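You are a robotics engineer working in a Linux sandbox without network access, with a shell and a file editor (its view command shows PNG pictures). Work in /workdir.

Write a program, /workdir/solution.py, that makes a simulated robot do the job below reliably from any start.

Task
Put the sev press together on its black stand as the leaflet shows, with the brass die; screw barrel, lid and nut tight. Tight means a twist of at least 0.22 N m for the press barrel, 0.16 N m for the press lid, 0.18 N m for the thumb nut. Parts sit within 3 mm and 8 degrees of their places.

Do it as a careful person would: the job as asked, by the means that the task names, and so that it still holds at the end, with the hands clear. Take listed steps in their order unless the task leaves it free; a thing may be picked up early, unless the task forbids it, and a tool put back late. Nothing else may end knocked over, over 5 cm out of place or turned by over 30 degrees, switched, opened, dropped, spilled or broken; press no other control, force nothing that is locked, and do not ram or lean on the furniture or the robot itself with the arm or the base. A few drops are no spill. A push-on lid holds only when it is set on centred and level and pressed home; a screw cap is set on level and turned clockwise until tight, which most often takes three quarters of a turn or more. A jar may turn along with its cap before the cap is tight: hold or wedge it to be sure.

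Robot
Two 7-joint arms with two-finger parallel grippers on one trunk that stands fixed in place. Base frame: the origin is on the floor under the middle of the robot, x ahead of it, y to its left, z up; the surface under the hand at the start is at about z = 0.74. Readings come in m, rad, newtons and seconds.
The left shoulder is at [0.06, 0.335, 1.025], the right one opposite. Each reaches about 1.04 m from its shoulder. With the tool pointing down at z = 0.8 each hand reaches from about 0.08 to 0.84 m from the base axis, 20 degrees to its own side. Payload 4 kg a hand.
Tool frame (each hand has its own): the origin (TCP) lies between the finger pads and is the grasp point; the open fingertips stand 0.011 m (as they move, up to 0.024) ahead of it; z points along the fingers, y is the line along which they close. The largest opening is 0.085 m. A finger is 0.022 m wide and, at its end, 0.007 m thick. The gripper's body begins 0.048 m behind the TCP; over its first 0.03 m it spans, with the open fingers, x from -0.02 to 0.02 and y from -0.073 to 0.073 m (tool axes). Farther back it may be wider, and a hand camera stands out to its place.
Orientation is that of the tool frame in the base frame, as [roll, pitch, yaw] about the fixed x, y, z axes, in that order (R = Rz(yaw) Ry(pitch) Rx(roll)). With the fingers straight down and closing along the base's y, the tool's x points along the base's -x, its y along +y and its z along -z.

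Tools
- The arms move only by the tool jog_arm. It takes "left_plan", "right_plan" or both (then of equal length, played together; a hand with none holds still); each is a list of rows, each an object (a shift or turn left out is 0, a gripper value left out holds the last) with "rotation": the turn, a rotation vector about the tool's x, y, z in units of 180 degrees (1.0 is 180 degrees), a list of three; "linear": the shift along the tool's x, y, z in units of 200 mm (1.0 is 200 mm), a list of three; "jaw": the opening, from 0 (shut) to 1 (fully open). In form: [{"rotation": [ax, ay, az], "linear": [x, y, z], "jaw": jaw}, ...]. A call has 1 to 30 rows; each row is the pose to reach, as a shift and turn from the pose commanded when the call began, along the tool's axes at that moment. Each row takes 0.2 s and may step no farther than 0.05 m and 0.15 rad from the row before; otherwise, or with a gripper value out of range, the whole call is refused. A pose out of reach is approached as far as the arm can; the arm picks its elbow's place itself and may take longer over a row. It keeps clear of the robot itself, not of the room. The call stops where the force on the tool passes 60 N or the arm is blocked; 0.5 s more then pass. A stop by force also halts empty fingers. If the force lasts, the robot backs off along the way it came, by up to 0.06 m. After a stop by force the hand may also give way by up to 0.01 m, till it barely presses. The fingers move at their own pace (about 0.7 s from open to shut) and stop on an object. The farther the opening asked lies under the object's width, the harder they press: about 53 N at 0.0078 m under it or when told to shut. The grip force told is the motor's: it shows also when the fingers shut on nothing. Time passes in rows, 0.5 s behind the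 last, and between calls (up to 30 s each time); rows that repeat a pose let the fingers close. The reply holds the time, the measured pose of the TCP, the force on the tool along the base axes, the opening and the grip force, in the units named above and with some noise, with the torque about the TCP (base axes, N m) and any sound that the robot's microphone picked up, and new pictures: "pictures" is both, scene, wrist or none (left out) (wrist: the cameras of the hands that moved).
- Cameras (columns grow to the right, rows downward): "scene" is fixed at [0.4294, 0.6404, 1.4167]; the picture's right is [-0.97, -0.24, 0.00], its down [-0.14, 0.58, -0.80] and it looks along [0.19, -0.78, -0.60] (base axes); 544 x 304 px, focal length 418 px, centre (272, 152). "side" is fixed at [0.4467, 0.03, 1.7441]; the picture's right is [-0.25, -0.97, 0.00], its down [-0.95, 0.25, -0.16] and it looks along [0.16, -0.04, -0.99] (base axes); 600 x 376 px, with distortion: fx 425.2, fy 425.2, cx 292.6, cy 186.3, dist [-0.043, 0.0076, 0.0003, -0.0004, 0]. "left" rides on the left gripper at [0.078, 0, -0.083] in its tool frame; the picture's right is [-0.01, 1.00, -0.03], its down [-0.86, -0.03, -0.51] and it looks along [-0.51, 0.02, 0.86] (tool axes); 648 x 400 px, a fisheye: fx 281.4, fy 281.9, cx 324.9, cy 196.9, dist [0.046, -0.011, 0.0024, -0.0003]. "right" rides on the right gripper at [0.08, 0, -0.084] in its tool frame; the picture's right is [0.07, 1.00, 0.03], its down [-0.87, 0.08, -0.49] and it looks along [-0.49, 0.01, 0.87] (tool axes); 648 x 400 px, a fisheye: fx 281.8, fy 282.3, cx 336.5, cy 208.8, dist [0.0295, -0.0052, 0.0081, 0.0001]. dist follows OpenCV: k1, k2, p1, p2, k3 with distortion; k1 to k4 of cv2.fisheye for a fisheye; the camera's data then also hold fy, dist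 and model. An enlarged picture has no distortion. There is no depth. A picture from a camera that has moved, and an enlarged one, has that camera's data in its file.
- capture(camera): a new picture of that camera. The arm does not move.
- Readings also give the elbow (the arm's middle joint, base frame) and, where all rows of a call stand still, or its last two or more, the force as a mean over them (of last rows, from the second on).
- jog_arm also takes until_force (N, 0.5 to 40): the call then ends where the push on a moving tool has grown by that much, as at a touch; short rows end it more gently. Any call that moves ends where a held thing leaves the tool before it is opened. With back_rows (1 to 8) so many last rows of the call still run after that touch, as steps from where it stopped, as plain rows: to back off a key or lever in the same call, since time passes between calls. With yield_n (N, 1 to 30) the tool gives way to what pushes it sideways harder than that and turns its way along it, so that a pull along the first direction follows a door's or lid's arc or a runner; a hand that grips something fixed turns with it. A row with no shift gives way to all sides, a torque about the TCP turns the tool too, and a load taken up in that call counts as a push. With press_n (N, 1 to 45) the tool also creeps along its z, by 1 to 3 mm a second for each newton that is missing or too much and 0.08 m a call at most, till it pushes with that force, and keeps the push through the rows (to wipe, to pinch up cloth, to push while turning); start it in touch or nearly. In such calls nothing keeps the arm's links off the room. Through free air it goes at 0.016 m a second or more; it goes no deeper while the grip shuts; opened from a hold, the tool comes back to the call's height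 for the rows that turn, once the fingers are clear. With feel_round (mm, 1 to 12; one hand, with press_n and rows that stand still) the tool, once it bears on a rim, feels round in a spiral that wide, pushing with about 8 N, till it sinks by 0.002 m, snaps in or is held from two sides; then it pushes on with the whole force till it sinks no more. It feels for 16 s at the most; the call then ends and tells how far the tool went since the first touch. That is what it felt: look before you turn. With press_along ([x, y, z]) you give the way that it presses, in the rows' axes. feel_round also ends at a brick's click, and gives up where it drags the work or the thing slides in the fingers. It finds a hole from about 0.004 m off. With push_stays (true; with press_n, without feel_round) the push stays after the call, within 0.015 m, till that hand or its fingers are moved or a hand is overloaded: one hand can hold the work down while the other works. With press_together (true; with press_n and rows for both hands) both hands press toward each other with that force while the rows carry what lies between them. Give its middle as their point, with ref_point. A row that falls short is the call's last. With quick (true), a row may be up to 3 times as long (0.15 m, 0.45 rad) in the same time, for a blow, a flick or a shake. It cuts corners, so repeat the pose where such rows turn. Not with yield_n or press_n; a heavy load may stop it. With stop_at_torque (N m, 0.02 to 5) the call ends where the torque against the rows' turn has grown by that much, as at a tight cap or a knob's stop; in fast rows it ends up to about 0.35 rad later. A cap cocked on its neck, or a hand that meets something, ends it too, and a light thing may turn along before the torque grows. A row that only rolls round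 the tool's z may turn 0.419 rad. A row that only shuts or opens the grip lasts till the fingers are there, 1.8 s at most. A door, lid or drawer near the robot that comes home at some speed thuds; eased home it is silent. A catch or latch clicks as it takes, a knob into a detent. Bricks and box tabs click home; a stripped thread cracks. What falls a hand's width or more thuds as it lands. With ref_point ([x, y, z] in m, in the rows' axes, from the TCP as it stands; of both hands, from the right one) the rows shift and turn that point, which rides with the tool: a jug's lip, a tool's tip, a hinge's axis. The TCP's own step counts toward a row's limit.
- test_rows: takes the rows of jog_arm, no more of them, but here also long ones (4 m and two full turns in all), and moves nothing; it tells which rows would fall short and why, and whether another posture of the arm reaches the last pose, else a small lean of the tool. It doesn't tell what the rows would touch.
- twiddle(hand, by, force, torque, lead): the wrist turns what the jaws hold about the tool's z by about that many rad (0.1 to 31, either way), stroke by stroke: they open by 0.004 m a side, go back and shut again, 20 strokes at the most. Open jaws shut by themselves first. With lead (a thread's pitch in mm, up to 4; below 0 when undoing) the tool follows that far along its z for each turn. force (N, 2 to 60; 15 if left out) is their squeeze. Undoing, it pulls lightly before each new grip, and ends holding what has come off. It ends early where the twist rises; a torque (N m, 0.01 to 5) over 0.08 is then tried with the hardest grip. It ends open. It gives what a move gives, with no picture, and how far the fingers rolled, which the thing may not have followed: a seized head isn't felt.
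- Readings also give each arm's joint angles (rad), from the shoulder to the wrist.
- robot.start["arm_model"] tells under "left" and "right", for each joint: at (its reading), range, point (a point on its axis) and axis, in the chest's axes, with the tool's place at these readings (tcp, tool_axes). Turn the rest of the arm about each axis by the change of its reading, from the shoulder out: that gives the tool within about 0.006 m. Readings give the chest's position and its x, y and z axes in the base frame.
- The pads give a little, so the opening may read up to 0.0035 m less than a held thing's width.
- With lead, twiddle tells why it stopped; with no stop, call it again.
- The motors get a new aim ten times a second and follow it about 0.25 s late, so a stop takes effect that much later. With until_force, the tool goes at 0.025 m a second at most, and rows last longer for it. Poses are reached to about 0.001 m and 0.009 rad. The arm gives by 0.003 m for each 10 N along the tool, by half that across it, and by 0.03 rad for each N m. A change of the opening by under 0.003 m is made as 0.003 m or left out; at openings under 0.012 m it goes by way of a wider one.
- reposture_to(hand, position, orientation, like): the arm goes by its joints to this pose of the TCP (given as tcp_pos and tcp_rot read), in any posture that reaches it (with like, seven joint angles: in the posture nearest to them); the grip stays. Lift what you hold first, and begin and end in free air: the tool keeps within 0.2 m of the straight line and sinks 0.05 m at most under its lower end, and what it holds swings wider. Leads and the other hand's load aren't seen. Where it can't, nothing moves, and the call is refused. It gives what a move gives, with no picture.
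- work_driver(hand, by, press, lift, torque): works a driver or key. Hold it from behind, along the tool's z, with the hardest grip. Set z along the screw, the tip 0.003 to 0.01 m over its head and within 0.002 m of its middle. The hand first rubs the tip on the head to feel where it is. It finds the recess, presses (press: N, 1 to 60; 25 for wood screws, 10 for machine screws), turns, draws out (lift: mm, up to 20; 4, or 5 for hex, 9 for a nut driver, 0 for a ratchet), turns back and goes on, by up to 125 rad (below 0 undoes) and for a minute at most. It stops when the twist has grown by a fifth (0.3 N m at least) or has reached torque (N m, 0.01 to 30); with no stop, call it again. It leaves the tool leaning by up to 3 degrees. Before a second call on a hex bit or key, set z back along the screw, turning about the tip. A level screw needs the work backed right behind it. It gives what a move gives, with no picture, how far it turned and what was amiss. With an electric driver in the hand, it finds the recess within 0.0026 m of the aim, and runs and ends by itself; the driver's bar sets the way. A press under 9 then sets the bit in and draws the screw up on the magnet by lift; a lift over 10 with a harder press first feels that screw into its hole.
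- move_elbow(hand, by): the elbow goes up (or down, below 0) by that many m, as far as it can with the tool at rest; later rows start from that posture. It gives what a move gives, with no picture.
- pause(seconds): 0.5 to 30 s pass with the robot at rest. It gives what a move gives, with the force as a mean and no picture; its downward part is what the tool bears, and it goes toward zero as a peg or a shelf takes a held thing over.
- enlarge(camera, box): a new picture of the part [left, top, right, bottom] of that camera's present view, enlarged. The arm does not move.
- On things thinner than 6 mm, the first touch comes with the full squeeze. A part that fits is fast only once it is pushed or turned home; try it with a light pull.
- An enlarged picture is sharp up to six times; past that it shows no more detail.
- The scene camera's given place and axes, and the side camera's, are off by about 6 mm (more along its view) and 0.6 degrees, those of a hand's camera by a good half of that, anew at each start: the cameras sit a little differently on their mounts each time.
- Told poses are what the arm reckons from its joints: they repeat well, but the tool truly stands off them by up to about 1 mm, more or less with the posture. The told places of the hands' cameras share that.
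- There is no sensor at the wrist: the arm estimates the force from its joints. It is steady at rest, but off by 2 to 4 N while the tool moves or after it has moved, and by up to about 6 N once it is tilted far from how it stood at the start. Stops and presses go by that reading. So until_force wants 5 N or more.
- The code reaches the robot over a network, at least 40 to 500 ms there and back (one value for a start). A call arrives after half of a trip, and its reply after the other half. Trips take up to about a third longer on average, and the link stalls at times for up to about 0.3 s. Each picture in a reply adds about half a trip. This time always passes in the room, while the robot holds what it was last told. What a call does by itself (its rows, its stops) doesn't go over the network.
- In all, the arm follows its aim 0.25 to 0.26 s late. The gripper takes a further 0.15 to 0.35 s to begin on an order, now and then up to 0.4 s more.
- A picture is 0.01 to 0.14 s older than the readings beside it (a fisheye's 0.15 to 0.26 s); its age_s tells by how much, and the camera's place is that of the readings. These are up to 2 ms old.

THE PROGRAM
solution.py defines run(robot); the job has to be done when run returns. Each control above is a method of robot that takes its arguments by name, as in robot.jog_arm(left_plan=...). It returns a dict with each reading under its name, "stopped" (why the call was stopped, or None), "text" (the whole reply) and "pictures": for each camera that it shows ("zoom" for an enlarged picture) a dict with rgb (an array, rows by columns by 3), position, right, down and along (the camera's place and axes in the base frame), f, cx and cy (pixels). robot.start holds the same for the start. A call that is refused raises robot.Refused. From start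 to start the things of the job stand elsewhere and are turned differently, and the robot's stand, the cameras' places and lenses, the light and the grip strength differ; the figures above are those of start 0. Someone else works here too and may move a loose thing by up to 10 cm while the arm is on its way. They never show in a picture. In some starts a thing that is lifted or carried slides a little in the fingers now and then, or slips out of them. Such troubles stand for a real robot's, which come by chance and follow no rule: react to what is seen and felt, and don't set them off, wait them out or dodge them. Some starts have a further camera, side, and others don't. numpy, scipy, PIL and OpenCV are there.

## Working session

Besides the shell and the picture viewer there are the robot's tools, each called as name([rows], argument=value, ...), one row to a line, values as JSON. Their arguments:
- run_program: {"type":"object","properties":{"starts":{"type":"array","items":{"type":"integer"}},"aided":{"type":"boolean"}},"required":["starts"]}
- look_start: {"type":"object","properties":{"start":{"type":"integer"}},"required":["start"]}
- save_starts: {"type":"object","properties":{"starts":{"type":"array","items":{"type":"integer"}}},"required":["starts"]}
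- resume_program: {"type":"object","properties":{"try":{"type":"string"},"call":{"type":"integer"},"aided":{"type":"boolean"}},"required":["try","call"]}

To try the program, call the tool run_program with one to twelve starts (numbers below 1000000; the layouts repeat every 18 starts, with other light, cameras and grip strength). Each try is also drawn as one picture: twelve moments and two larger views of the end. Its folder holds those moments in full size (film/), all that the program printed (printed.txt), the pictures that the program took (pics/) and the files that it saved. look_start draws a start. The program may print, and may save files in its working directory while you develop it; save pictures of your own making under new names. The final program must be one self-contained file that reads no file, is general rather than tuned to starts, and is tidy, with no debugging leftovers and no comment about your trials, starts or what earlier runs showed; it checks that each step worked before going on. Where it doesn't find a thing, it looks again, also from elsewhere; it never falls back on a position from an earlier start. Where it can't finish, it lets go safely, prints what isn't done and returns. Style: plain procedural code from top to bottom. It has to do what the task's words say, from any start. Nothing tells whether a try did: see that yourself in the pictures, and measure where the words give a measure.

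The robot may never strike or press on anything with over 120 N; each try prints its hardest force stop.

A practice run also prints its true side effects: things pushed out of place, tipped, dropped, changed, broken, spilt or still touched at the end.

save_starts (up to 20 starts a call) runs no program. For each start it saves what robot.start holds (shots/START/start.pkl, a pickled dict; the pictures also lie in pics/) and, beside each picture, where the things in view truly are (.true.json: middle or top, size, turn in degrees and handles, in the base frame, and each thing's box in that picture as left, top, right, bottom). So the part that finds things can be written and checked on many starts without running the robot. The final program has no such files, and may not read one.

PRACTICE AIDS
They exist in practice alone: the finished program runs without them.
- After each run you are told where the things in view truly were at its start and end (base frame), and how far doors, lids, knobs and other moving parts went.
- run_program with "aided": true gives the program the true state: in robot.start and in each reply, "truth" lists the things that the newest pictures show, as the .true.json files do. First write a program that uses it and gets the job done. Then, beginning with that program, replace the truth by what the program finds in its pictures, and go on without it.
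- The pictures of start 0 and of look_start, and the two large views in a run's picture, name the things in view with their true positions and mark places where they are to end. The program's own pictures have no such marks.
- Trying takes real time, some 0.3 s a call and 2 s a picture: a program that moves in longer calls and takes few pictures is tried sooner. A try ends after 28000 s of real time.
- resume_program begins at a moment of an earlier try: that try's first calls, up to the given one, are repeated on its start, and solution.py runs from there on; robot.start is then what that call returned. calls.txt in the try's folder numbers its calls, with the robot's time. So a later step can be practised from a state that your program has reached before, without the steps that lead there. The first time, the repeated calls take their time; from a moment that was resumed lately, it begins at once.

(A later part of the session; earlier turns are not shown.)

```bash
cd /workdir && grep -A400 "===== barrel" runs/029_start17/log.txt | grep -v "guess\|settle\|stroke [0-9.]* False" | cut -c1-150; echo; cat runs/029_start3/log.txt | cut -c1-200
```

```text
c109 v61 t296 ===== barrel real 297 cpu 87
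c117 v70 t338    true barrel [0.798, 0.376, 0.764] 93 118
c119 v71 t342 inspect barrel [0.4478 0.0135] 1.625 [0.7983 0.375 0.7643] 2.055
c119 v71 t342 plan barrel True left 1.241 [0.786 0.3983 0.7689 -1.086 0.8 0] [0.66 0.13 0.94 -1.93 -0.83 0] 0.0178
c123 v72 t348 last look barrel 0.4028 [-0.75 1.61 0.13]
c128 v73 t356    true barrel [0.798, 0.375, 0.764] 93 115
c128 v73 t356 load barrel 0.4978 0.4939 0.0508 40
c128 v73 t356   first [0.4952 0.1821 -0.2913] -0.0047
c131 v74 t363    true barrel [0.662, 0.132, 0.914] 0 -110
c131 v74 t363 load barrel 0.6943 0.6892 0.0508 39.4
c131 v74 t363   change [-0.23 0.3152 0.8224] -0.001
c131 v74 t363   mid [0.6615 0.1331 0.9153]
c136 v74 t373 down barrel 0 0.0796 True [2.1, -2.9, 0.6]
c140 v75 t381    true barrel [0.661, 0.133, 0.873] 0 -110
c142 v76 t384 on press barrel 0.9143 [-0.02 0.01 77.67] 0.003 -0.0001
c142 v76 t384 stroke [-2.22 0.67 -1.33 0.5]
c144 v77 t389 last look barrel 0.8804 [-0.0911 0.0606 -0.3781]
c180 v77 t491 stroke 15.69 True [-0.7, -1.2, -0.2] 0.05
c185 v77 t500 twists [0 0.6872 0.7377] 29.9
c190 v77 t507 twists [0 0.3593 0.7127] 30.1
c194 v78 t513    true barrel [0.661, 0.133, 0.866] 0 67
c196 v79 t516 on press barrel 0.8757 [0.14 -0.03 70.25] 0.0047 0
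c196 v79 t516 ===== plunger real 487 cpu 112
c204 v88 t550    true plunger [0.496, -0.079, 0.814] 0 -138
c206 v89 t553 inspect plunger [0.7703 0.0699] 0 [0.4965 -0.0792 0.8142] -0
c206 v89 t553 plan plunger True left 0.5295 [0.4933 -0.0745 0.8683 -0.9624 0.5 0] [0.656 0.1338 1.088 -0.3264 0.4968 0] 0.0809
c211 v90 t565 last look plunger 0.7328 [-0.3187 0.3114 -0.0169]
c218 v91 t576    true plunger [0.496, -0.078, 0.814] 0 -138
c218 v91 t576 load plunger 0.6686 0.655 0.0119 33.3
c218 v91 t576   first [-0.5996 0.0893 0.7024] -0.002
c220 v92 t581    true plunger [0.629, 0.171, 1.033] 0 -101
c220 v92 t581 aim barrel 0.7801 [0.4056 0.0998 -0.0859]
c222 v93 t583    true plunger [0.661, 0.133, 1.033] 0 -101
c222 v93 t583 load plunger 0.6458 0.5023 0.0119 33.4
c222 v93 t583   change [-1 0.37 1.46] -0.0022
c222 v93 t583   mid [0.661 0.1324 1.032]
c228 v93 t603 down plunger 0 0.0899 False [-0.7, -0.7, -0.2]
c232 v94 t608    true plunger [0.661, 0.133, 0.904] 0 -101
c234 v95 t611 on press plunger 0.5744 [0.04 0.51 90.36] 0.0002 -0
c234 v95 t611 ===== lid real 565 cpu 128
c242 v104 t637    true lid [0.656, 0.305, 0.745] 0 -143
c243 v104 t640 SHORT [-4.08 0.54 0.39] 0.0105 [0.6366 0.4907 1.042 -0.0508 0.5 0] 0.5396 [-0.412, 0.387, -0.049, 1.51, -0.244, 0.798, 0.543]
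c244 v105 t640 inspect lid [0.9668 0.4641 0.1382] 0 [0.6572 0.3043 0.7432] 0.0346
c244 v105 t640 plan lid True left 0.7694 [0.6562 0.3059 0.7582 -1.051 0.3 0] [0.6594 0.1326 1.036 -0.3264 0.2988 0] 0.0152
c248 v106 t648 last look lid 0.9367 [-0.9027 0.6949 0.3023]
c255 v107 t658    true lid [0.657, 0.305, 0.745] 0 -142
c255 v107 t658 load lid 0.8938 0.8964 0.0584 25.9
c255 v107 t658   first [0.283 0.1205 -0.4851] -0.0035
c257 v108 t663    true lid [0.629, 0.171, 1.022] 0 -101
c257 v108 t663 aim stud 0.6149 [-0.0331 0.6174 -0.008]
c259 v109 t665    true lid [0.661, 0.134, 1.022] 0 -101
c259 v109 t665 load lid 0.9096 0.9171 0.0584 25.2
c259 v109 t665   change [0.3882 0.1237 -0.4467] 0.0046
c259 v109 t665   mid [0.6605 0.1335 1.021]
c264 v109 t679 down lid 0 0.1846 False [0.5, -2.1, 0.6]
c268 v110 t684    true lid [0.661, 0.133, 0.93] 0 -101
c270 v111 t688 on press lid 0.8639 [-0.02 -0.01 184.2] 0.0049 0.0006
c270 v111 t688 stroke [-2.24 0.67 -1.33 0.5]
c272 v112 t693 last look lid 0.7363 [-0.1648 -0.0045 0.007]
c308 v112 t794 stroke 15.87 True [-1.4, 1.3, 0.6] 0.0584
c315 v112 t806 twists [0 0.341 0.3349 0.3734 0.8166] 50.9
c320 v112 t813 twists [0 0.4804 1.014] 50.7
c324 v113 t819    true lid [0.661, 0.133, 0.922] 0 78
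c326 v114 t822 on press lid 0.8456 [0.35 -0.06 176.2] 0.0407 0.0002
c326 v114 t822 ===== buffer real 793 cpu 138
c334 v123 t848    true buffer [0.382, 0.261, 0.743] 0 -154
c336 v124 t852 inspect buffer [0.7049 0.1678] 0 [0.3831 0.2605 0.743] -0
c336 v124 t852 plan buffer True right 0.8067 [0.38 0.26 0.76 1.47 0.5 0] [0.6571 0.1288 1.039 0.6608 0.5006 0] 0.0289
c341 v125 t862 last look buffer 0.6169 [-0.218 0.6696 -0.0047]
c348 v126 t872    true buffer [0.383, 0.261, 0.743] 0 -154
c348 v126 t872 load buffer 0.6681 0.6404 0.0245 4.5
c348 v126 t872   first [-3.31 -0.09 3.39] 0.0031
c350 v127 t878    true buffer [0.643, 0.087, 1.02] 1 159
c350 v127 t878 aim stud 0.8407 [0.3754 0.554 -0.0065]
c352 v128 t880    true buffer [0.66, 0.134, 1.02] 1 159
c352 v128 t880 load buffer 0.7089 0.6485 0.0245 4.3
c352 v128 t880   change [-0.2352 0.1571 0.0323] -0.0062
c352 v128 t880   mid [0.6602 0.1339 1.02]
c357 v128 t893 down buffer 0 0.1964 False [-0.8, 0.4, 3.8]
c361 v129 t899    true buffer [0.661, 0.133, 0.938] 0 159
c363 v130 t901 on press buffer 0.6093 [0.5 0.72 195.6] 0.0241 0.0002
c363 v130 t901 ===== handle real 861 cpu 144
c371 v139 t928    true handle [0.407, 0.11, 0.745] 0 172
c373 v140 t932 inspect handle [0.9315 0.6215] 0 [0.4075 0.1092 0.7442] -1.715
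c373 v140 t932 plan handle True left 3.13 [0.4064 0.1094 0.7621 -0.1438 0.1 0] [0.6602 0.1315 1.038 0.4736 0.1 0] 0.003
c377 v141 t938 last look handle 0.8967 [-0.365 -0.1455 0.2182]
c383 v142 t947    true handle [0.407, 0.109, 0.745] 0 172
c383 v142 t947 load handle 0.9253 0.9032 0.022 30.3
c383 v142 t947   first [-0.0714 0.7752 -0.7938] 0.015
c385 v143 t952    true handle [0.612, 0.136, 1.02] 0 -153
c385 v143 t952 aim stud 0.7202 [0.1573 0.2387 -0.0139]
c387 v144 t954    true handle [0.662, 0.132, 1.02] 0 -153
c387 v144 t954 load handle 0.7406 0.7607 0.022 29.9
c387 v144 t954   change [-0.2503 -0.4219 -0.1844] 0.0022
c387 v144 t954   mid [0.6615 0.1314 1.02]
c392 v144 t963 down handle 0 0.2457 True [-0.2, -0.6, 0.8]
c395 v144 t968 down handle 1 0.2459 True [-0.3, -1.4, -0.5]
c398 v144 t973 down handle 2 0.2328 True [-1.6, -2.0, 0.1]
c399 v144 t975 square 0.2292 None
c400 v144 t977 square 0.2269 None
c401 v144 t979 square 0.215 None
c407 v145 t992    true handle [0.661, 0.133, 0.96] 0 93
c409 v146 t995 on press handle 0.8154 [0.35 0.56 215.3] 0.0046 0.0475
c409 v146 t995 ===== washer real 985 cpu 153
c417 v155 t1025    true washer [0.613, 0.007, 0.751] 0 -50
c419 v156 t1028 rest 0.8428
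c419 v156 t1028 inspect washer [0.9659 0.4709] 0 [0.6138 0.0065 0.7506] 0.7713
c419 v156 t1028 plan washer True right 0.9391 [0.6106 0.0021 0.7703 0.9531 0.5 0] [0.6571 0.1288 1.032 0.6608 0.4999 0] 0.0123
c424 v157 t1039 last look washer 0.9529 [-0.2503 0.1784 0.0916]
c431 v158 t1050 load washer 0.9367 0.9449 0.0231 19.4
c431 v158 t1050   first [-0.0172 0.3061 -0.0695] 0.005
c433 v159 t1055    true washer [0.642, 0.087, 1.015] 0 -67
c433 v159 t1055 aim stud 0.8507 [0.5036 0.932 -0.0038]
c435 v160 t1057    true washer [0.66, 0.134, 1.015] 0 -67
c435 v160 t1057 load washer 0.882 0.8667 0.0231 19.6
c435 v160 t1057   change [-1.54 0.09 1.24] -0.0028
c435 v160 t1057   mid [0.6598 0.1335 1.012]
c440 v160 t1066 down washer 0 0.2387 False [-0.6, -0.7, 1.2]
c444 v161 t1071    true washer [0.661, 0.134, 0.97] 0 -66
c446 v162 t1074 on press washer 0.7989 [0.24 1.2 233.2] 0.0374 0.0004
c446 v162 t1074 ===== nut real 1061 cpu 161
c454 v171 t1098    true nut [0.545, 0.03, 0.742] 0 -145
c456 v172 t1102 inspect nut [0.8087 0.2621] 0 [0.5462 0.0298 0.7413] -0
c456 v172 t1102 plan nut True left 0.6031 [0.5434 0.0316 0.7636 -0.5628 0.3 0] [0.6582 0.1331 1.04 -0.3264 0.2999 0] 0.0224
c460 v173 t1109 last look nut 0.6538 [-0.8222 0.318 -0.0205]
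c467 v174 t1119 load nut 0.576 0.5736 0.0276 25.3
c467 v174 t1119   first [-0.7349 0.1332 0.9801] 0.0021
c469 v175 t1124    true nut [0.63, 0.171, 1.015] 0 -131
c469 v175 t1124 aim stud 0.7334 [-0.0807 0.688 -0.0079]
c471 v176 t1127    true nut [0.661, 0.134, 1.015] 0 -131
c471 v176 t1127 load nut 0.5386 0.508 0.0276 24.8
c471 v176 t1127   change [0.5032 0.2995 -1.042] 0.0046
c471 v176 t1127   mid [0.6616 0.1329 1.015]
c476 v176 t1136 down nut 0 0.243 False [-1.3, -1.1, 1.9]
c480 v177 t1141    true nut [0.661, 0.133, 0.984] 0 -131
c482 v178 t1144 on press nut 0.5889 [0.23 0.86 241.8] 0.0145 0
c484 v178 t1154    ELBOW [0.442, -0.4151, 1.1791]
c485 v178 t1156    ELBOW [0.45, -0.411, 1.162]
c486 v178 t1157    ELBOW [0.45, -0.4109, 1.16]
c487 v178 t1158    ELBOW [0.45, -0.4109, 1.16]
c488 v178 t1160    ELBOW [0.4501, -0.411, 1.159]
c489 v178 t1162    ELBOW [0.4501, -0.411, 1.159]
c490 v178 t1166    ELBOW [0.4518, -0.408, 1.1559]
c490 v178 t1166 stroke [-1.69 -0.13 -1.93 0.5]
c491 v178 t1170    ELBOW [0.4518, -0.408, 1.1559]
c492 v179 t1170 last look nut 0.6173 [-0.4388 -0.1042 -0.0284]
c493 v179 t1173    ELBOW [0.4518, -0.408, 1.1559]
c494 v179 t1174    ELBOW [0.4518, -0.408, 1.1559]
c495 v179 t1175    ELBOW [0.4518, -0.408, 1.1559]
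c496 v179 t1177    ELBOW [0.4518, -0.408, 1.1559]
c497 v179 t1179    ELBOW [0.4518, -0.408, 1.1559]
c498 v179 t1181    ELBOW [0.4518, -0.408, 1.1559]
c499 v179 t1183    ELBOW [0.4518, -0.408, 1.1559]
c500 v179 t1187    ELBOW [0.4518, -0.408, 1.1559]
c501 v179 t1189    ELBOW [0.4518, -0.408, 1.1559]
c502 v179 t1193    ELBOW [0.4518, -0.408, 1.1559]
c503 v179 t1194    ELBOW [0.4518, -0.408, 1.1559]
c504 v179 t1199    ELBOW [0.4518, -0.408, 1.1559]
c505 v179 t1200    ELBOW [0.4518, -0.408, 1.1559]
c506 v179 t1204    ELBOW [0.4518, -0.408, 1.1559]
c507 v179 t1205    ELBOW [0.4518, -0.408, 1.1559]
c508 v179 t1210    ELBOW [0.4518, -0.408, 1.1559]
c509 v179 t1211    ELBOW [0.4518, -0.408, 1.1559]
c510 v179 t1215    ELBOW [0.4518, -0.408, 1.1559]
c511 v179 t1217    ELBOW [0.4518, -0.408, 1.1559]
c512 v179 t1221    ELBOW [0.4518, -0.408, 1.1559]
c513 v179 t1223    ELBOW [0.4518, -0.408, 1.1559]
c514 v179 t1226    ELBOW [0.4518, -0.408, 1.1559]
c515 v179 t1228    ELBOW [0.4518, -0.408, 1.1559]
c516 v179 t1233    ELBOW [0.4518, -0.408, 1.1559]
c517 v179 t1234    ELBOW [0.4518, -0.408, 1.1559]
c518 v179 t1238    ELBOW [0.4518, -0.408, 1.1559]
c519 v179 t1240    ELBOW [0.4518, -0.408, 1.1559]
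c520 v179 t1244    ELBOW [0.4518, -0.408, 1.1559]
c521 v179 t1246    ELBOW [0.4518, -0.408, 1.1559]
c522 v179 t1249    ELBOW [0.4518, -0.408, 1.1559]
c523 v179 t1251    ELBOW [0.4518, -0.408, 1.1559]
c524 v179 t1257    ELBOW [0.4518, -0.408, 1.1559]
c525 v179 t1259    ELBOW [0.4518, -0.408, 1.1559]
c526 v179 t1262    ELBOW [0.4518, -0.408, 1.1559]
c527 v179 t1264    ELBOW [0.4518, -0.408, 1.1559]
c528 v179 t1268    ELBOW [0.4518, -0.408, 1.1559]
c529 v179 t1270    ELBOW [0.4518, -0.408, 1.1559]
c530 v179 t1274    ELBOW [0.4518, -0.408, 1.1559]
c531 v179 t1276    ELBOW [0.4518, -0.408, 1.1559]
c532 v179 t1280    ELBOW [0.4518, -0.408, 1.1559]
c533 v179 t1282    ELBOW [0.4519, -0.4081, 1.157]
c534 v179 t1285    ELBOW [0.4521, -0.4079, 1.1559]
c535 v179 t1287    ELBOW [0.4521, -0.4079, 1.1559]
c536 v179 t1291    ELBOW [0.4521, -0.4079, 1.1559]
c537 v179 t1293    ELBOW [0.4521, -0.4079, 1.1559]
c538 v179 t1297    ELBOW [0.4521, -0.4079, 1.1559]
c539 v179 t1298    ELBOW [0.4521, -0.4079, 1.1559]
c540 v179 t1303    ELBOW [0.4519, -0.408, 1.1569]
c541 v179 t1304    ELBOW [0.452, -0.408, 1.1559]
c542 v179 t1308    ELBOW [0.452, -0.408, 1.1559]
c543 v179 t1310    ELBOW [0.4522, -0.4083, 1.157]
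c544 v179 t1314    ELBOW [0.4522, -0.408, 1.1559]
c545 v179 t1316    ELBOW [0.4522, -0.408, 1.1559]
c546 v179 t1320    ELBOW [0.4522, -0.408, 1.1559]
c547 v179 t1321    ELBOW [0.4522, -0.408, 1.1559]
c548 v179 t1326    ELBOW [0.4522, -0.408, 1.1559]
c549 v179 t1327    ELBOW [0.4519, -0.4081, 1.1569]
c550 v179 t1331    ELBOW [0.4521, -0.4081, 1.1558]
c551 v179 t1333    ELBOW [0.4521, -0.408, 1.1571]
c552 v179 t1338    ELBOW [0.4521, -0.407, 1.156]
c553 v179 t1339    ELBOW [0.452, -0.408, 1.1572]
c554 v179 t1343    ELBOW [0.452, -0.408, 1.1561]
c555 v179 t1345    ELBOW [0.452, -0.408, 1.1561]
c556 v179 t1349    ELBOW [0.452, -0.408, 1.1561]
c557 v179 t1351    ELBOW [0.452, -0.408, 1.1561]
c558 v179 t1355    ELBOW [0.452, -0.408, 1.1561]
c559 v179 t1356    ELBOW [0.452, -0.408, 1.1561]
c560 v179 t1361    ELBOW [0.452, -0.408, 1.1561]
c561 v179 t1363    ELBOW [0.452, -0.4078, 1.1567]
c562 v179 t1367    ELBOW [0.4521, -0.408, 1.1561]
c563 v179 t1368    ELBOW [0.452, -0.408, 1.157]
c564 v179 t1372    ELBOW [0.4523, -0.4071, 1.1558]
c565 v179 t1374    ELBOW [0.4519, -0.4081, 1.1573]
c566 v179 t1378    ELBOW [0.452, -0.4079, 1.1561]
c567 v179 t1380    ELBOW [0.452, -0.4079, 1.1561]
c568 v179 t1384    ELBOW [0.4519, -0.4072, 1.1559]
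c569 v179 t1386    ELBOW [0.4521, -0.4079, 1.1569]
c570 v179 t1390    ELBOW [0.4519, -0.4079, 1.1562]
c571 v179 t1392    ELBOW [0.452, -0.408, 1.1569]
c572 v179 t1396    ELBOW [0.452, -0.4079, 1.1561]
c573 v179 t1398    ELBOW [0.4518, -0.4081, 1.157]
c574 v179 t1402    ELBOW [0.4518, -0.4081, 1.157]
c575 v179 t1404    ELBOW [0.4518, -0.4081, 1.157]
c576 v179 t1409    ELBOW [0.4522, -0.408, 1.156]
c577 v179 t1410    ELBOW [0.452, -0.4079, 1.1569]
c578 v179 t1414    ELBOW [0.452, -0.4079, 1.1569]
c579 v179 t1416    ELBOW [0.452, -0.4079, 1.1569]
c580 v179 t1417    ELBOW [0.452, -0.4079, 1.1569]
c581 v179 t1418    ELBOW [0.452, -0.4079, 1.1569]
c582 v179 t1419    ELBOW [0.452, -0.4079, 1.1569]
c583 v179 t1421    ELBOW [0.452, -0.4079, 1.1569]
c584 v179 t1422    ELBOW [0.452, -0.4079, 1.1569]
c585 v179 t1423    ELBOW [0.452, -0.4079, 1.1569]
c586 v179 t1424    ELBOW [0.452, -0.4079, 1.1569]
c586 v179 t1424 twists [0 -0.0302 -0.0123 0.0595 0.0084 0.0942 0 -0.05] 50.7
c587 v179 t1428    ELBOW [0.4518, -0.4081, 1.156]
c588 v179 t1430    ELBOW [0.4521, -0.4069, 1.157]
c589 v179 t1434    ELBOW [0.4521, -0.4071, 1.156]
c590 v179 t1436    ELBOW [0.4521, -0.4071, 1.156]
c591 v179 t1437    ELBOW [0.452, -0.4079, 1.1561]
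c592 v179 t1438    ELBOW [0.452, -0.4069, 1.1558]
c593 v179 t1439    ELBOW [0.452, -0.4069, 1.1558]
c594 v179 t1440    ELBOW [0.452, -0.4069, 1.1558]
c595 v179 t1441    ELBOW [0.452, -0.4069, 1.1558]
c596 v179 t1443    ELBOW [0.452, -0.4069, 1.1558]
c597 v179 t1444    ELBOW [0.452, -0.4069, 1.1558]
c597 v179 t1444 twists [0 0.0627 0.0307 0.0747 0.0721 0.1548 0.2164 0.168] 49.7
c598 v179 t1449    ELBOW [0.4522, -0.408, 1.1579]
c599 v179 t1451    ELBOW [0.452, -0.407, 1.157]
c600 v179 t1455    ELBOW [0.452, -0.407, 1.157]
c601 v179 t1457    ELBOW [0.452, -0.407, 1.157]
c602 v179 t1458    ELBOW [0.4511, -0.408, 1.1582]
c603 v179 t1459    ELBOW [0.4512, -0.4091, 1.1579]
c604 v179 t1460    ELBOW [0.451, -0.408, 1.158]
c605 v179 t1461    ELBOW [0.4509, -0.4081, 1.1591]
c606 v179 t1462    ELBOW [0.4507, -0.408, 1.158]
c607 v179 t1464    ELBOW [0.4509, -0.4082, 1.1589]
c608 v179 t1465    ELBOW [0.4509, -0.4092, 1.1592]
c608 v179 t1465 twists [0 0.2196 0.3171 0.2852 0.2176 0.2138 0.3917 0.4912] 50.7
c609 v179 t1466    ELBOW [0.4521, -0.4069, 1.1569]
c610 v179 t1468    ELBOW [0.4521, -0.4069, 1.1569]
c611 v179 t1470    ELBOW [0.4521, -0.4069, 1.1569]
c612 v179 t1471    ELBOW [0.4521, -0.4079, 1.158]
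c613 v179 t1473    ELBOW [0.4511, -0.4089, 1.1579]
c614 v179 t1474    ELBOW [0.4509, -0.4089, 1.1589]
c615 v179 t1475    ELBOW [0.451, -0.409, 1.1579]
c615 v179 t1475 twists [0 0.1847 0.299 0.4207 0.4014] 50.9
c616 v179 t1477    ELBOW [0.452, -0.4069, 1.1581]
c617 v179 t1479    ELBOW [0.452, -0.4069, 1.1581]
c618 v179 t1480    ELBOW [0.4519, -0.407, 1.157]
c619 v179 t1484    ELBOW [0.4521, -0.4069, 1.1578]
c620 v179 t1486    ELBOW [0.4521, -0.4069, 1.1578]
c623 v180 t1495    true nut [0.662, 0.133, 0.976] 0 134
c625 v181 t1498 on press nut 0.5849 [0.46 0.42 234.5] 0.0159 -0.0001
c627 v181 t1505 end real 2294 cpu 170

c1 v-1 t7 straighten left 0.0235 [-0.234, 0.541, -0.873, 1.419, 0.415, 1.37, 2.492] [0.0672, 0.385, 1.442]
c2 v-1 t16 straighten right 0.1983 [-0.745, 0.567, -1.412, 1.52, 0.564, 1.529, 2.478] [0.0779, -0.273, 1.4411]
c2 v-1 t16 end real 10 cpu 0
```

View /workdir/runs/029_start17/film.png

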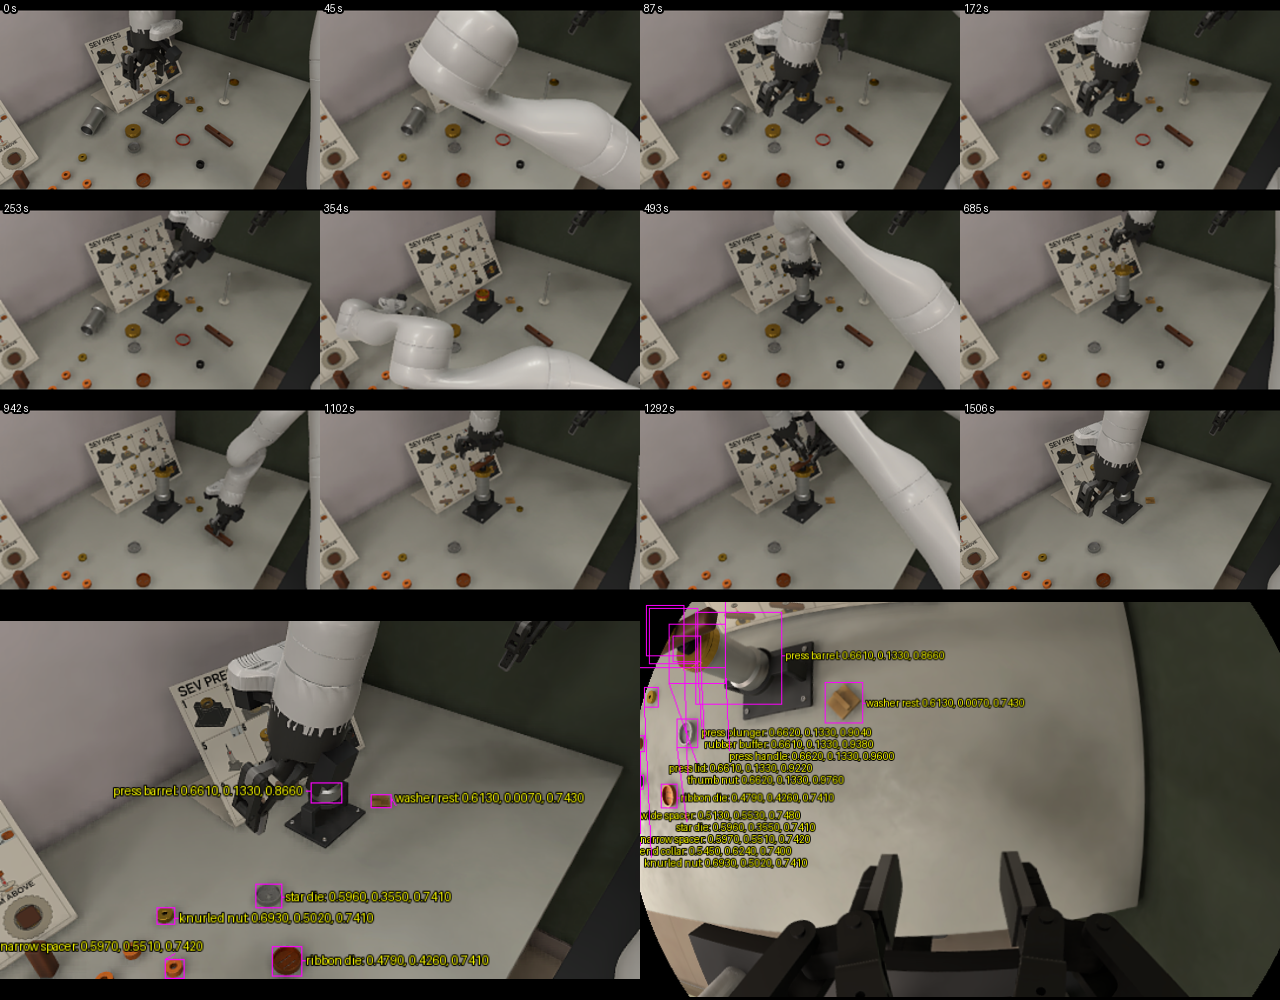

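```bash
cd /workdir && ls && wc -l src/* && cat src/a_motion.py src/b_vision.py
```

```text
exp
mk.sh
pics
runs
shots
solution.py
src
start0
tools
  216 src/a_motion.py
   97 src/b_vision.py
  155 src/c_shapes.py
  159 src/d_room.py
  107 src/e_find.py
  159 src/f_parts.py
  171 src/g_plan.py
  300 src/h_steps.py
  161 src/i_job.py
 1525 total
"""Puts the sev press together on its stand, working from the pictures of the two hand cameras."""
from contextlib import suppress
from types import SimpleNamespace

import cv2
import numpy as np
from scipy import ndimage
from scipy.optimize import least_squares
from scipy.spatial import cKDTree
from scipy.spatial.transform import Rotation

UP = np.array([0.0, 0.0, 1.0])
LEVEL = np.eye(3)
QUARTER = np.pi / 2
HANDS = ("left", "right")
OTHER = {"left": "right", "right": "left"}
SIDE = {"left": 1.0, "right": -1.0}
FULL_GAP = 0.085
UPPER_ARM, FOREARM = 0.42, 0.315
WRIST_BACK = 0.31      # from the TCP back to the wrist joint
ARM_REACH = 0.722      # from the shoulder to the wrist joint, with a reserve
ARM_FOLDED = 0.4       # with the wrist joint nearer than this, the elbow swings out

S = SimpleNamespace()  # the robot, its last readings and all that has been found out so far


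class Trouble(Exception):
    """A step did not go as planned, and may be tried again."""


class Lost(Exception):
    """The job can't go on."""


# ---------------------------------------------------------------- poses and moves
# A pose is [x, y, z, heading, lean, roll]. The camera stands on the side of the heading, and the
# fingers swing toward that side by the lean. With no roll they close along a level line.

def wrap(angle):
    return (angle + np.pi) % (2 * np.pi) - np.pi


def toward(heading):
    return np.array([np.cos(heading), np.sin(heading), 0.0])


def spin(angle):
    return Rotation.from_rotvec(UP * angle).as_matrix()


def tilted(angle):
    return Rotation.from_rotvec([0, angle, 0]).as_matrix()


def axes(heading, lean, roll=0.0):
    return Rotation.from_euler("ZXY", [heading, roll, -lean]).as_matrix() * [1, -1, -1]


def shifted(pose, by):
    return np.r_[pose[:3] + by, pose[3:]]


def swung(pose, centre, angle):
    """A pose turned about the upright line through a centre."""
    return np.r_[centre + spin(angle) @ (pose[:3] - centre), pose[3] + angle, pose[4:]]


def bearing(hand, point):
    return np.arctan2(point[1] - S.shoulder[hand][1], point[0] - S.shoulder[hand][0])


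def outward(hand, point, heading):
    """A heading, counted so that the wrist never turns through its stop."""
    return bearing(hand, point) + wrap(heading - bearing(hand, point))


def tool(hand):
    """The measured place and axes of a tool."""
    turn = Rotation.from_euler("xyz", S.read[hand + "_tcp_rot"])
    return np.array(S.read[hand + "_tcp_pos"]), turn.as_matrix()


def pose_of(hand):
    """The pose that a hand was last sent to."""
    place, turn = S.aim[hand]
    heading, roll, back = Rotation.from_matrix(turn * [1, -1, -1]).as_euler("ZXY")
    return np.r_[place, outward(hand, place, heading), -back, roll]


def call(name, **arguments):
    reply = getattr(S.robot, name)(**arguments)
    if "left_tcp_pos" in reply:
        S.read = reply
    return reply


def steps(start, poses, step=0.045, turn=0.14):
    """Cuts the way through some poses into pieces that are short enough for rows."""
    out = []
    for pose in poses:
        change = pose - start
        count = int(max(np.linalg.norm(change[:3]) / step, np.linalg.norm(change[3:]) / turn) - 1e-6) + 1
        out += [start + change * (k + 1) / count for k in range(count)]
        start = pose
    return out


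def rows_for(hand, poses, gap=None):
    place, turn = S.aim[hand]
    rows = []
    for pose in poses:
        rotation = Rotation.from_matrix(turn.T @ axes(*pose[3:])).as_rotvec()
        rows.append({"linear": (turn.T @ (pose[:3] - place) / 0.2).tolist(), "rotation": (rotation / np.pi).tolist()})
        if gap is not None:
            rows[-1]["jaw"] = float(np.clip(gap / FULL_GAP, 0, 1))
    return rows


def play(ways, gap=None, **options):
    """Plays lists of row poses, one for each hand that moves, and ends at the first stop."""
    count = max(len(way) for way in ways.values())
    for first in range(0, count, 30):
        last = min(first + 30, count)
        parts = {hand: [way[min(k, len(way) - 1)] for k in range(first, last)] for hand, way in ways.items()}
        plans = {hand + "_plan": rows_for(hand, part, gap) for hand, part in parts.items()}
        reply = call("jog_arm", **plans, **{**options, **({"pictures": "none"} if last < count else {})})
        for hand, part in parts.items():
            S.aim[hand] = (part[-1][:3], axes(*part[-1][3:]))
            if reply["stopped"] or "press_n" in options or f"{hand} hand out of reach" in reply["text"]:
                S.aim[hand] = tool(hand)
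        if reply["stopped"]:
            break
    return reply


def move(hand, *poses, gap=None, step=0.045, turn=0.14, **options):
    return play({hand: steps(pose_of(hand), poses, step, turn)}, gap, **options)


def can_follow(hand, poses):
    chosen = [poses[k] for k in np.unique(np.linspace(0, len(poses) - 1, 30).astype(int))]
    try:
        text = call("test_rows", **{hand + "_plan": rows_for(hand, chosen)})["text"]
    except S.robot.Refused as refusal:
        note("test refused", refusal)
        return False
    note("test", text[:150])
    return "every row is in reach" in text


def gap_of(hand):
    return S.read[hand + "_finger_gap"]


def grip(hand, gap):
    call("jog_arm", **{hand + "_plan": [{"jaw": float(np.clip(gap / FULL_GAP, 0, 1))}]})
    return gap_of(hand)


def stretch(hand, pose):
    """How far the wrist joint is from the shoulder."""
    return np.linalg.norm(pose[:3] - axes(*pose[3:])[:, 2] * WRIST_BACK - S.shoulder[hand])


def strain(hand, pose):
    """How awkward a pose is for an arm with its elbow up; infinite where it can't be had."""
    turn = axes(*pose[3:])
    wrist = pose[:3] - turn[:, 2] * WRIST_BACK
    length = stretch(hand, pose)
    if not ARM_FOLDED - 0.07 < length <= ARM_REACH:
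        return np.inf
    slope = (np.arcsin((wrist - S.shoulder[hand])[2] / length)
             - np.arccos((length ** 2 + FOREARM ** 2 - UPPER_ARM ** 2) / (2 * length * FOREARM)))
    forearm = (toward(bearing(hand, wrist)) * np.cos(slope) + UP * np.sin(slope)) @ turn
    bend, roll = np.arccos(forearm[2]), np.arctan2(forearm[1], forearm[0])
    if bend > 1.9 or abs(roll) > 2.7:
        return np.inf
    return 15 * max(length - 0.69, ARM_FOLDED + 0.02 - length, 0) + 3 * max(0.35 - bend, 0) + 0.12 * roll ** 2


def within_reach(hand, pose):
    """The pose, shifted toward the shoulder or away from it as far as needed."""
    pose = pose.copy()
    for _ in range(20):
        length = stretch(hand, pose)
        excess = length - np.clip(length, ARM_FOLDED - 0.07, ARM_REACH)
        if excess == 0:
            break
        pose[:3] -= (excess + 0.0005 * np.sign(excess)) * toward(bearing(hand, pose))
    return pose


def begin(robot):
    S.robot, S.read = robot, robot.start
    chest = np.array(robot.start["chest position"])
    S.shoulder = {hand: chest + robot.start["arm_model"][hand]["point"][1] for hand in HANDS}
    S.aim = {hand: tool(hand) for hand in HANDS}
    S.mount = {hand: np.zeros(6) for hand in HANDS}
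    S.wide, S.axis, S.lying, S.holds = {}, {}, {}, {}
    S.built, S.foreign = [], []
    S.handle = 0.0
    S.table = 0.74
    S.middle = 0.1
    S.room = np.ones((*GRID.shape[:2], 1))


def rest_pose(hand):
    return np.array([0.46, S.middle + SIDE[hand] * 0.29, 1.06, 0, 0.3, 0])


def straighten(hand):
    """Brings an arm to rest by its joints, with the elbow up and a little inward."""
    pose, side = rest_pose(hand), SIDE[hand]
    call("reposture_to", hand=hand, position=pose[:3].tolist(), like=[-1.2 * side, 0.2, -1.2 * side, 1.8, 0.2 * side, 1.05, 0],
         orientation=Rotation.from_matrix(axes(*pose[3:])).as_euler("xyz").tolist())
    S.aim[hand] = (pose[:3], axes(*pose[3:]))


# ---------------------------------------------------------------- pictures

def mounted(view, mount):
    """The place and axes of a view's camera, with a shift and turn on its bracket."""
    turn = view.tool[1]
    twist = turn @ Rotation.from_rotvec(mount[3:]).as_matrix() @ turn.T
    return view.told_eye + turn @ mount[:3], twist @ view.told_axes


def make_view(hand, picture, held_at, gap):
    view = SimpleNamespace(hand=hand, lens=picture, rgb=np.asarray(picture["rgb"]), tool=held_at)
    view.told_eye = np.array(picture["position"], float)
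    view.told_axes = np.column_stack([picture[key] for key in ("right", "down", "along")])
    view.eye, view.axes = mounted(view, S.mount[hand])
    view.tone = np.log(view.rgb.astype(np.float32) + 12)
    smooth = cv2.GaussianBlur(view.tone, (0, 0), 0.7 if "model" in picture else 1.2)
    view.du = cv2.Sobel(smooth, -1, 1, 0) / 8
    view.dv = cv2.Sobel(smooth, -1, 0, 1) / 8
    uu, vv, uv = (view.du ** 2).sum(2), (view.dv ** 2).sum(2), (view.du * view.dv).sum(2)
    view.slope = np.sqrt(uu + vv)
    view.grain = max(float(np.percentile(view.slope, 25)), 0.002)
    view.edges = {0: np.dstack([uu - vv, 2 * uv]) / (uu + vv + (5 * view.grain) ** 2)[..., None]}
    view.clear = np.ones_like(view.slope)
    for box in finger_boxes(gap):
        corners = project(view, held_at[0] + box_points(-box[0], *box, 0.02) @ held_at[1].T)
        cv2.fillConvexPoly(view.clear, cv2.convexHull(np.clip(corners, -9000, 9000).astype(np.int32)), 0)
    return view


def project(view, points, camera=None):
    eye, turn = camera or (view.eye, view.axes)
    lens = view.lens
    local = (points - eye) @ turn
    if lens.get("model") == "fisheye":
        off = np.hypot(local[..., 0], local[..., 1]) + 1e-12
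        angle = np.arctan2(off, local[..., 2])
        scale = angle * np.polyval([*lens["dist"][::-1], 1], angle ** 2) / off
    else:
        scale = 1 / np.maximum(local[..., 2], 1e-4)
    focal = np.array([lens["f"], lens.get("fy", lens["f"])])
    return local[..., :2] * scale[..., None] * focal + [lens["cx"] - 0.5, lens["cy"] - 0.5]


def read_at(image, pixels, outside=0.0):
    """An image's values at a two-dimensional array of pixel places."""
    return cv2.remap(image, pixels.astype(np.float32), None, cv2.INTER_LINEAR,
                     borderMode=cv2.BORDER_CONSTANT, borderValue=(outside,) * 4)


def disc(radius):
    span = np.arange(-int(radius), int(radius) + 1)
    return (np.hypot(*np.meshgrid(span, span)) <= radius).astype(np.uint8)


def mark_table(view):
    """Finds the bare table in a wide view, and every pixel's colour as against the table's."""
    calm = (cv2.GaussianBlur(view.slope, (0, 0), 0.8) < 2.5 * view.grain + 0.012).astype(np.uint8)
    calm[view.rgb.max(2) < 25] = 0
    count, labels, stats, _ = cv2.connectedComponentsWithStats(cv2.erode(calm, disc(3)), connectivity=4)
    height, width = calm.shape
    middle = np.bincount(labels[:height * 3 // 4, width // 4:width * 3 // 4].ravel(), minlength=count)
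    core = (labels == 1 + middle[1:].argmax()).astype(np.uint8)
    small = cv2.resize(np.dstack([view.tone, np.ones_like(view.slope)]) * core[..., None], None,
                       fx=0.25, fy=0.25, interpolation=cv2.INTER_AREA)
    spread = sum(cv2.GaussianBlur(small, (0, 0), size) * share for size, share in ((2, 1), (6, 0.03), (40, 0.001)))
    ground = cv2.resize(spread[..., :3] / (spread[..., 3:] + 1e-12), (width, height))
    red, green, blue = cv2.split(cv2.GaussianBlur(view.tone, (0, 0), 0.6) - ground)
    view.colour = np.dstack([(red + green + blue) / 3, red - green, green - blue])
    view.bare = cv2.dilate(core, disc(4.5)).astype(np.float32)


def wide_view(hand, reply):
    S.wide[hand] = make_view(hand, reply["pictures"][hand], tool(hand), gap_of(hand))
    return S.wide[hand]


def close_view(hand, point, radius):
    """An enlarged picture of what lies round a point."""
    wide, (place, turn) = S.wide[hand], tool(hand)
    as_then = wide.tool[0] + wide.tool[1] @ turn.T @ (point - place)
    half = min(radius / np.linalg.norm(as_then - wide.eye) * wide.lens["f"], 190)
    middle = np.clip(project(wide, as_then), half, np.array(wide.rgb.shape[1::-1]) - half)
    reply = call("enlarge", camera=hand, box=[int(value) for value in np.r_[middle - half, middle + half]])
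    return make_view(hand, reply["pictures"]["zoom"], tool(hand), gap_of(hand))


def camera_on(hand):
    """Where a hand's camera is, in the tool's frame."""
    wide = S.wide[hand]
    return wide.tool[1].T @ (wide.eye - wide.tool[0])


def viewpoint(hand, eye, heading, lean):
    """The pose that brings a hand's camera to a place, or near it."""
    return within_reach(hand, np.r_[eye - axes(heading, lean) @ camera_on(hand), heading, lean, 0])
```

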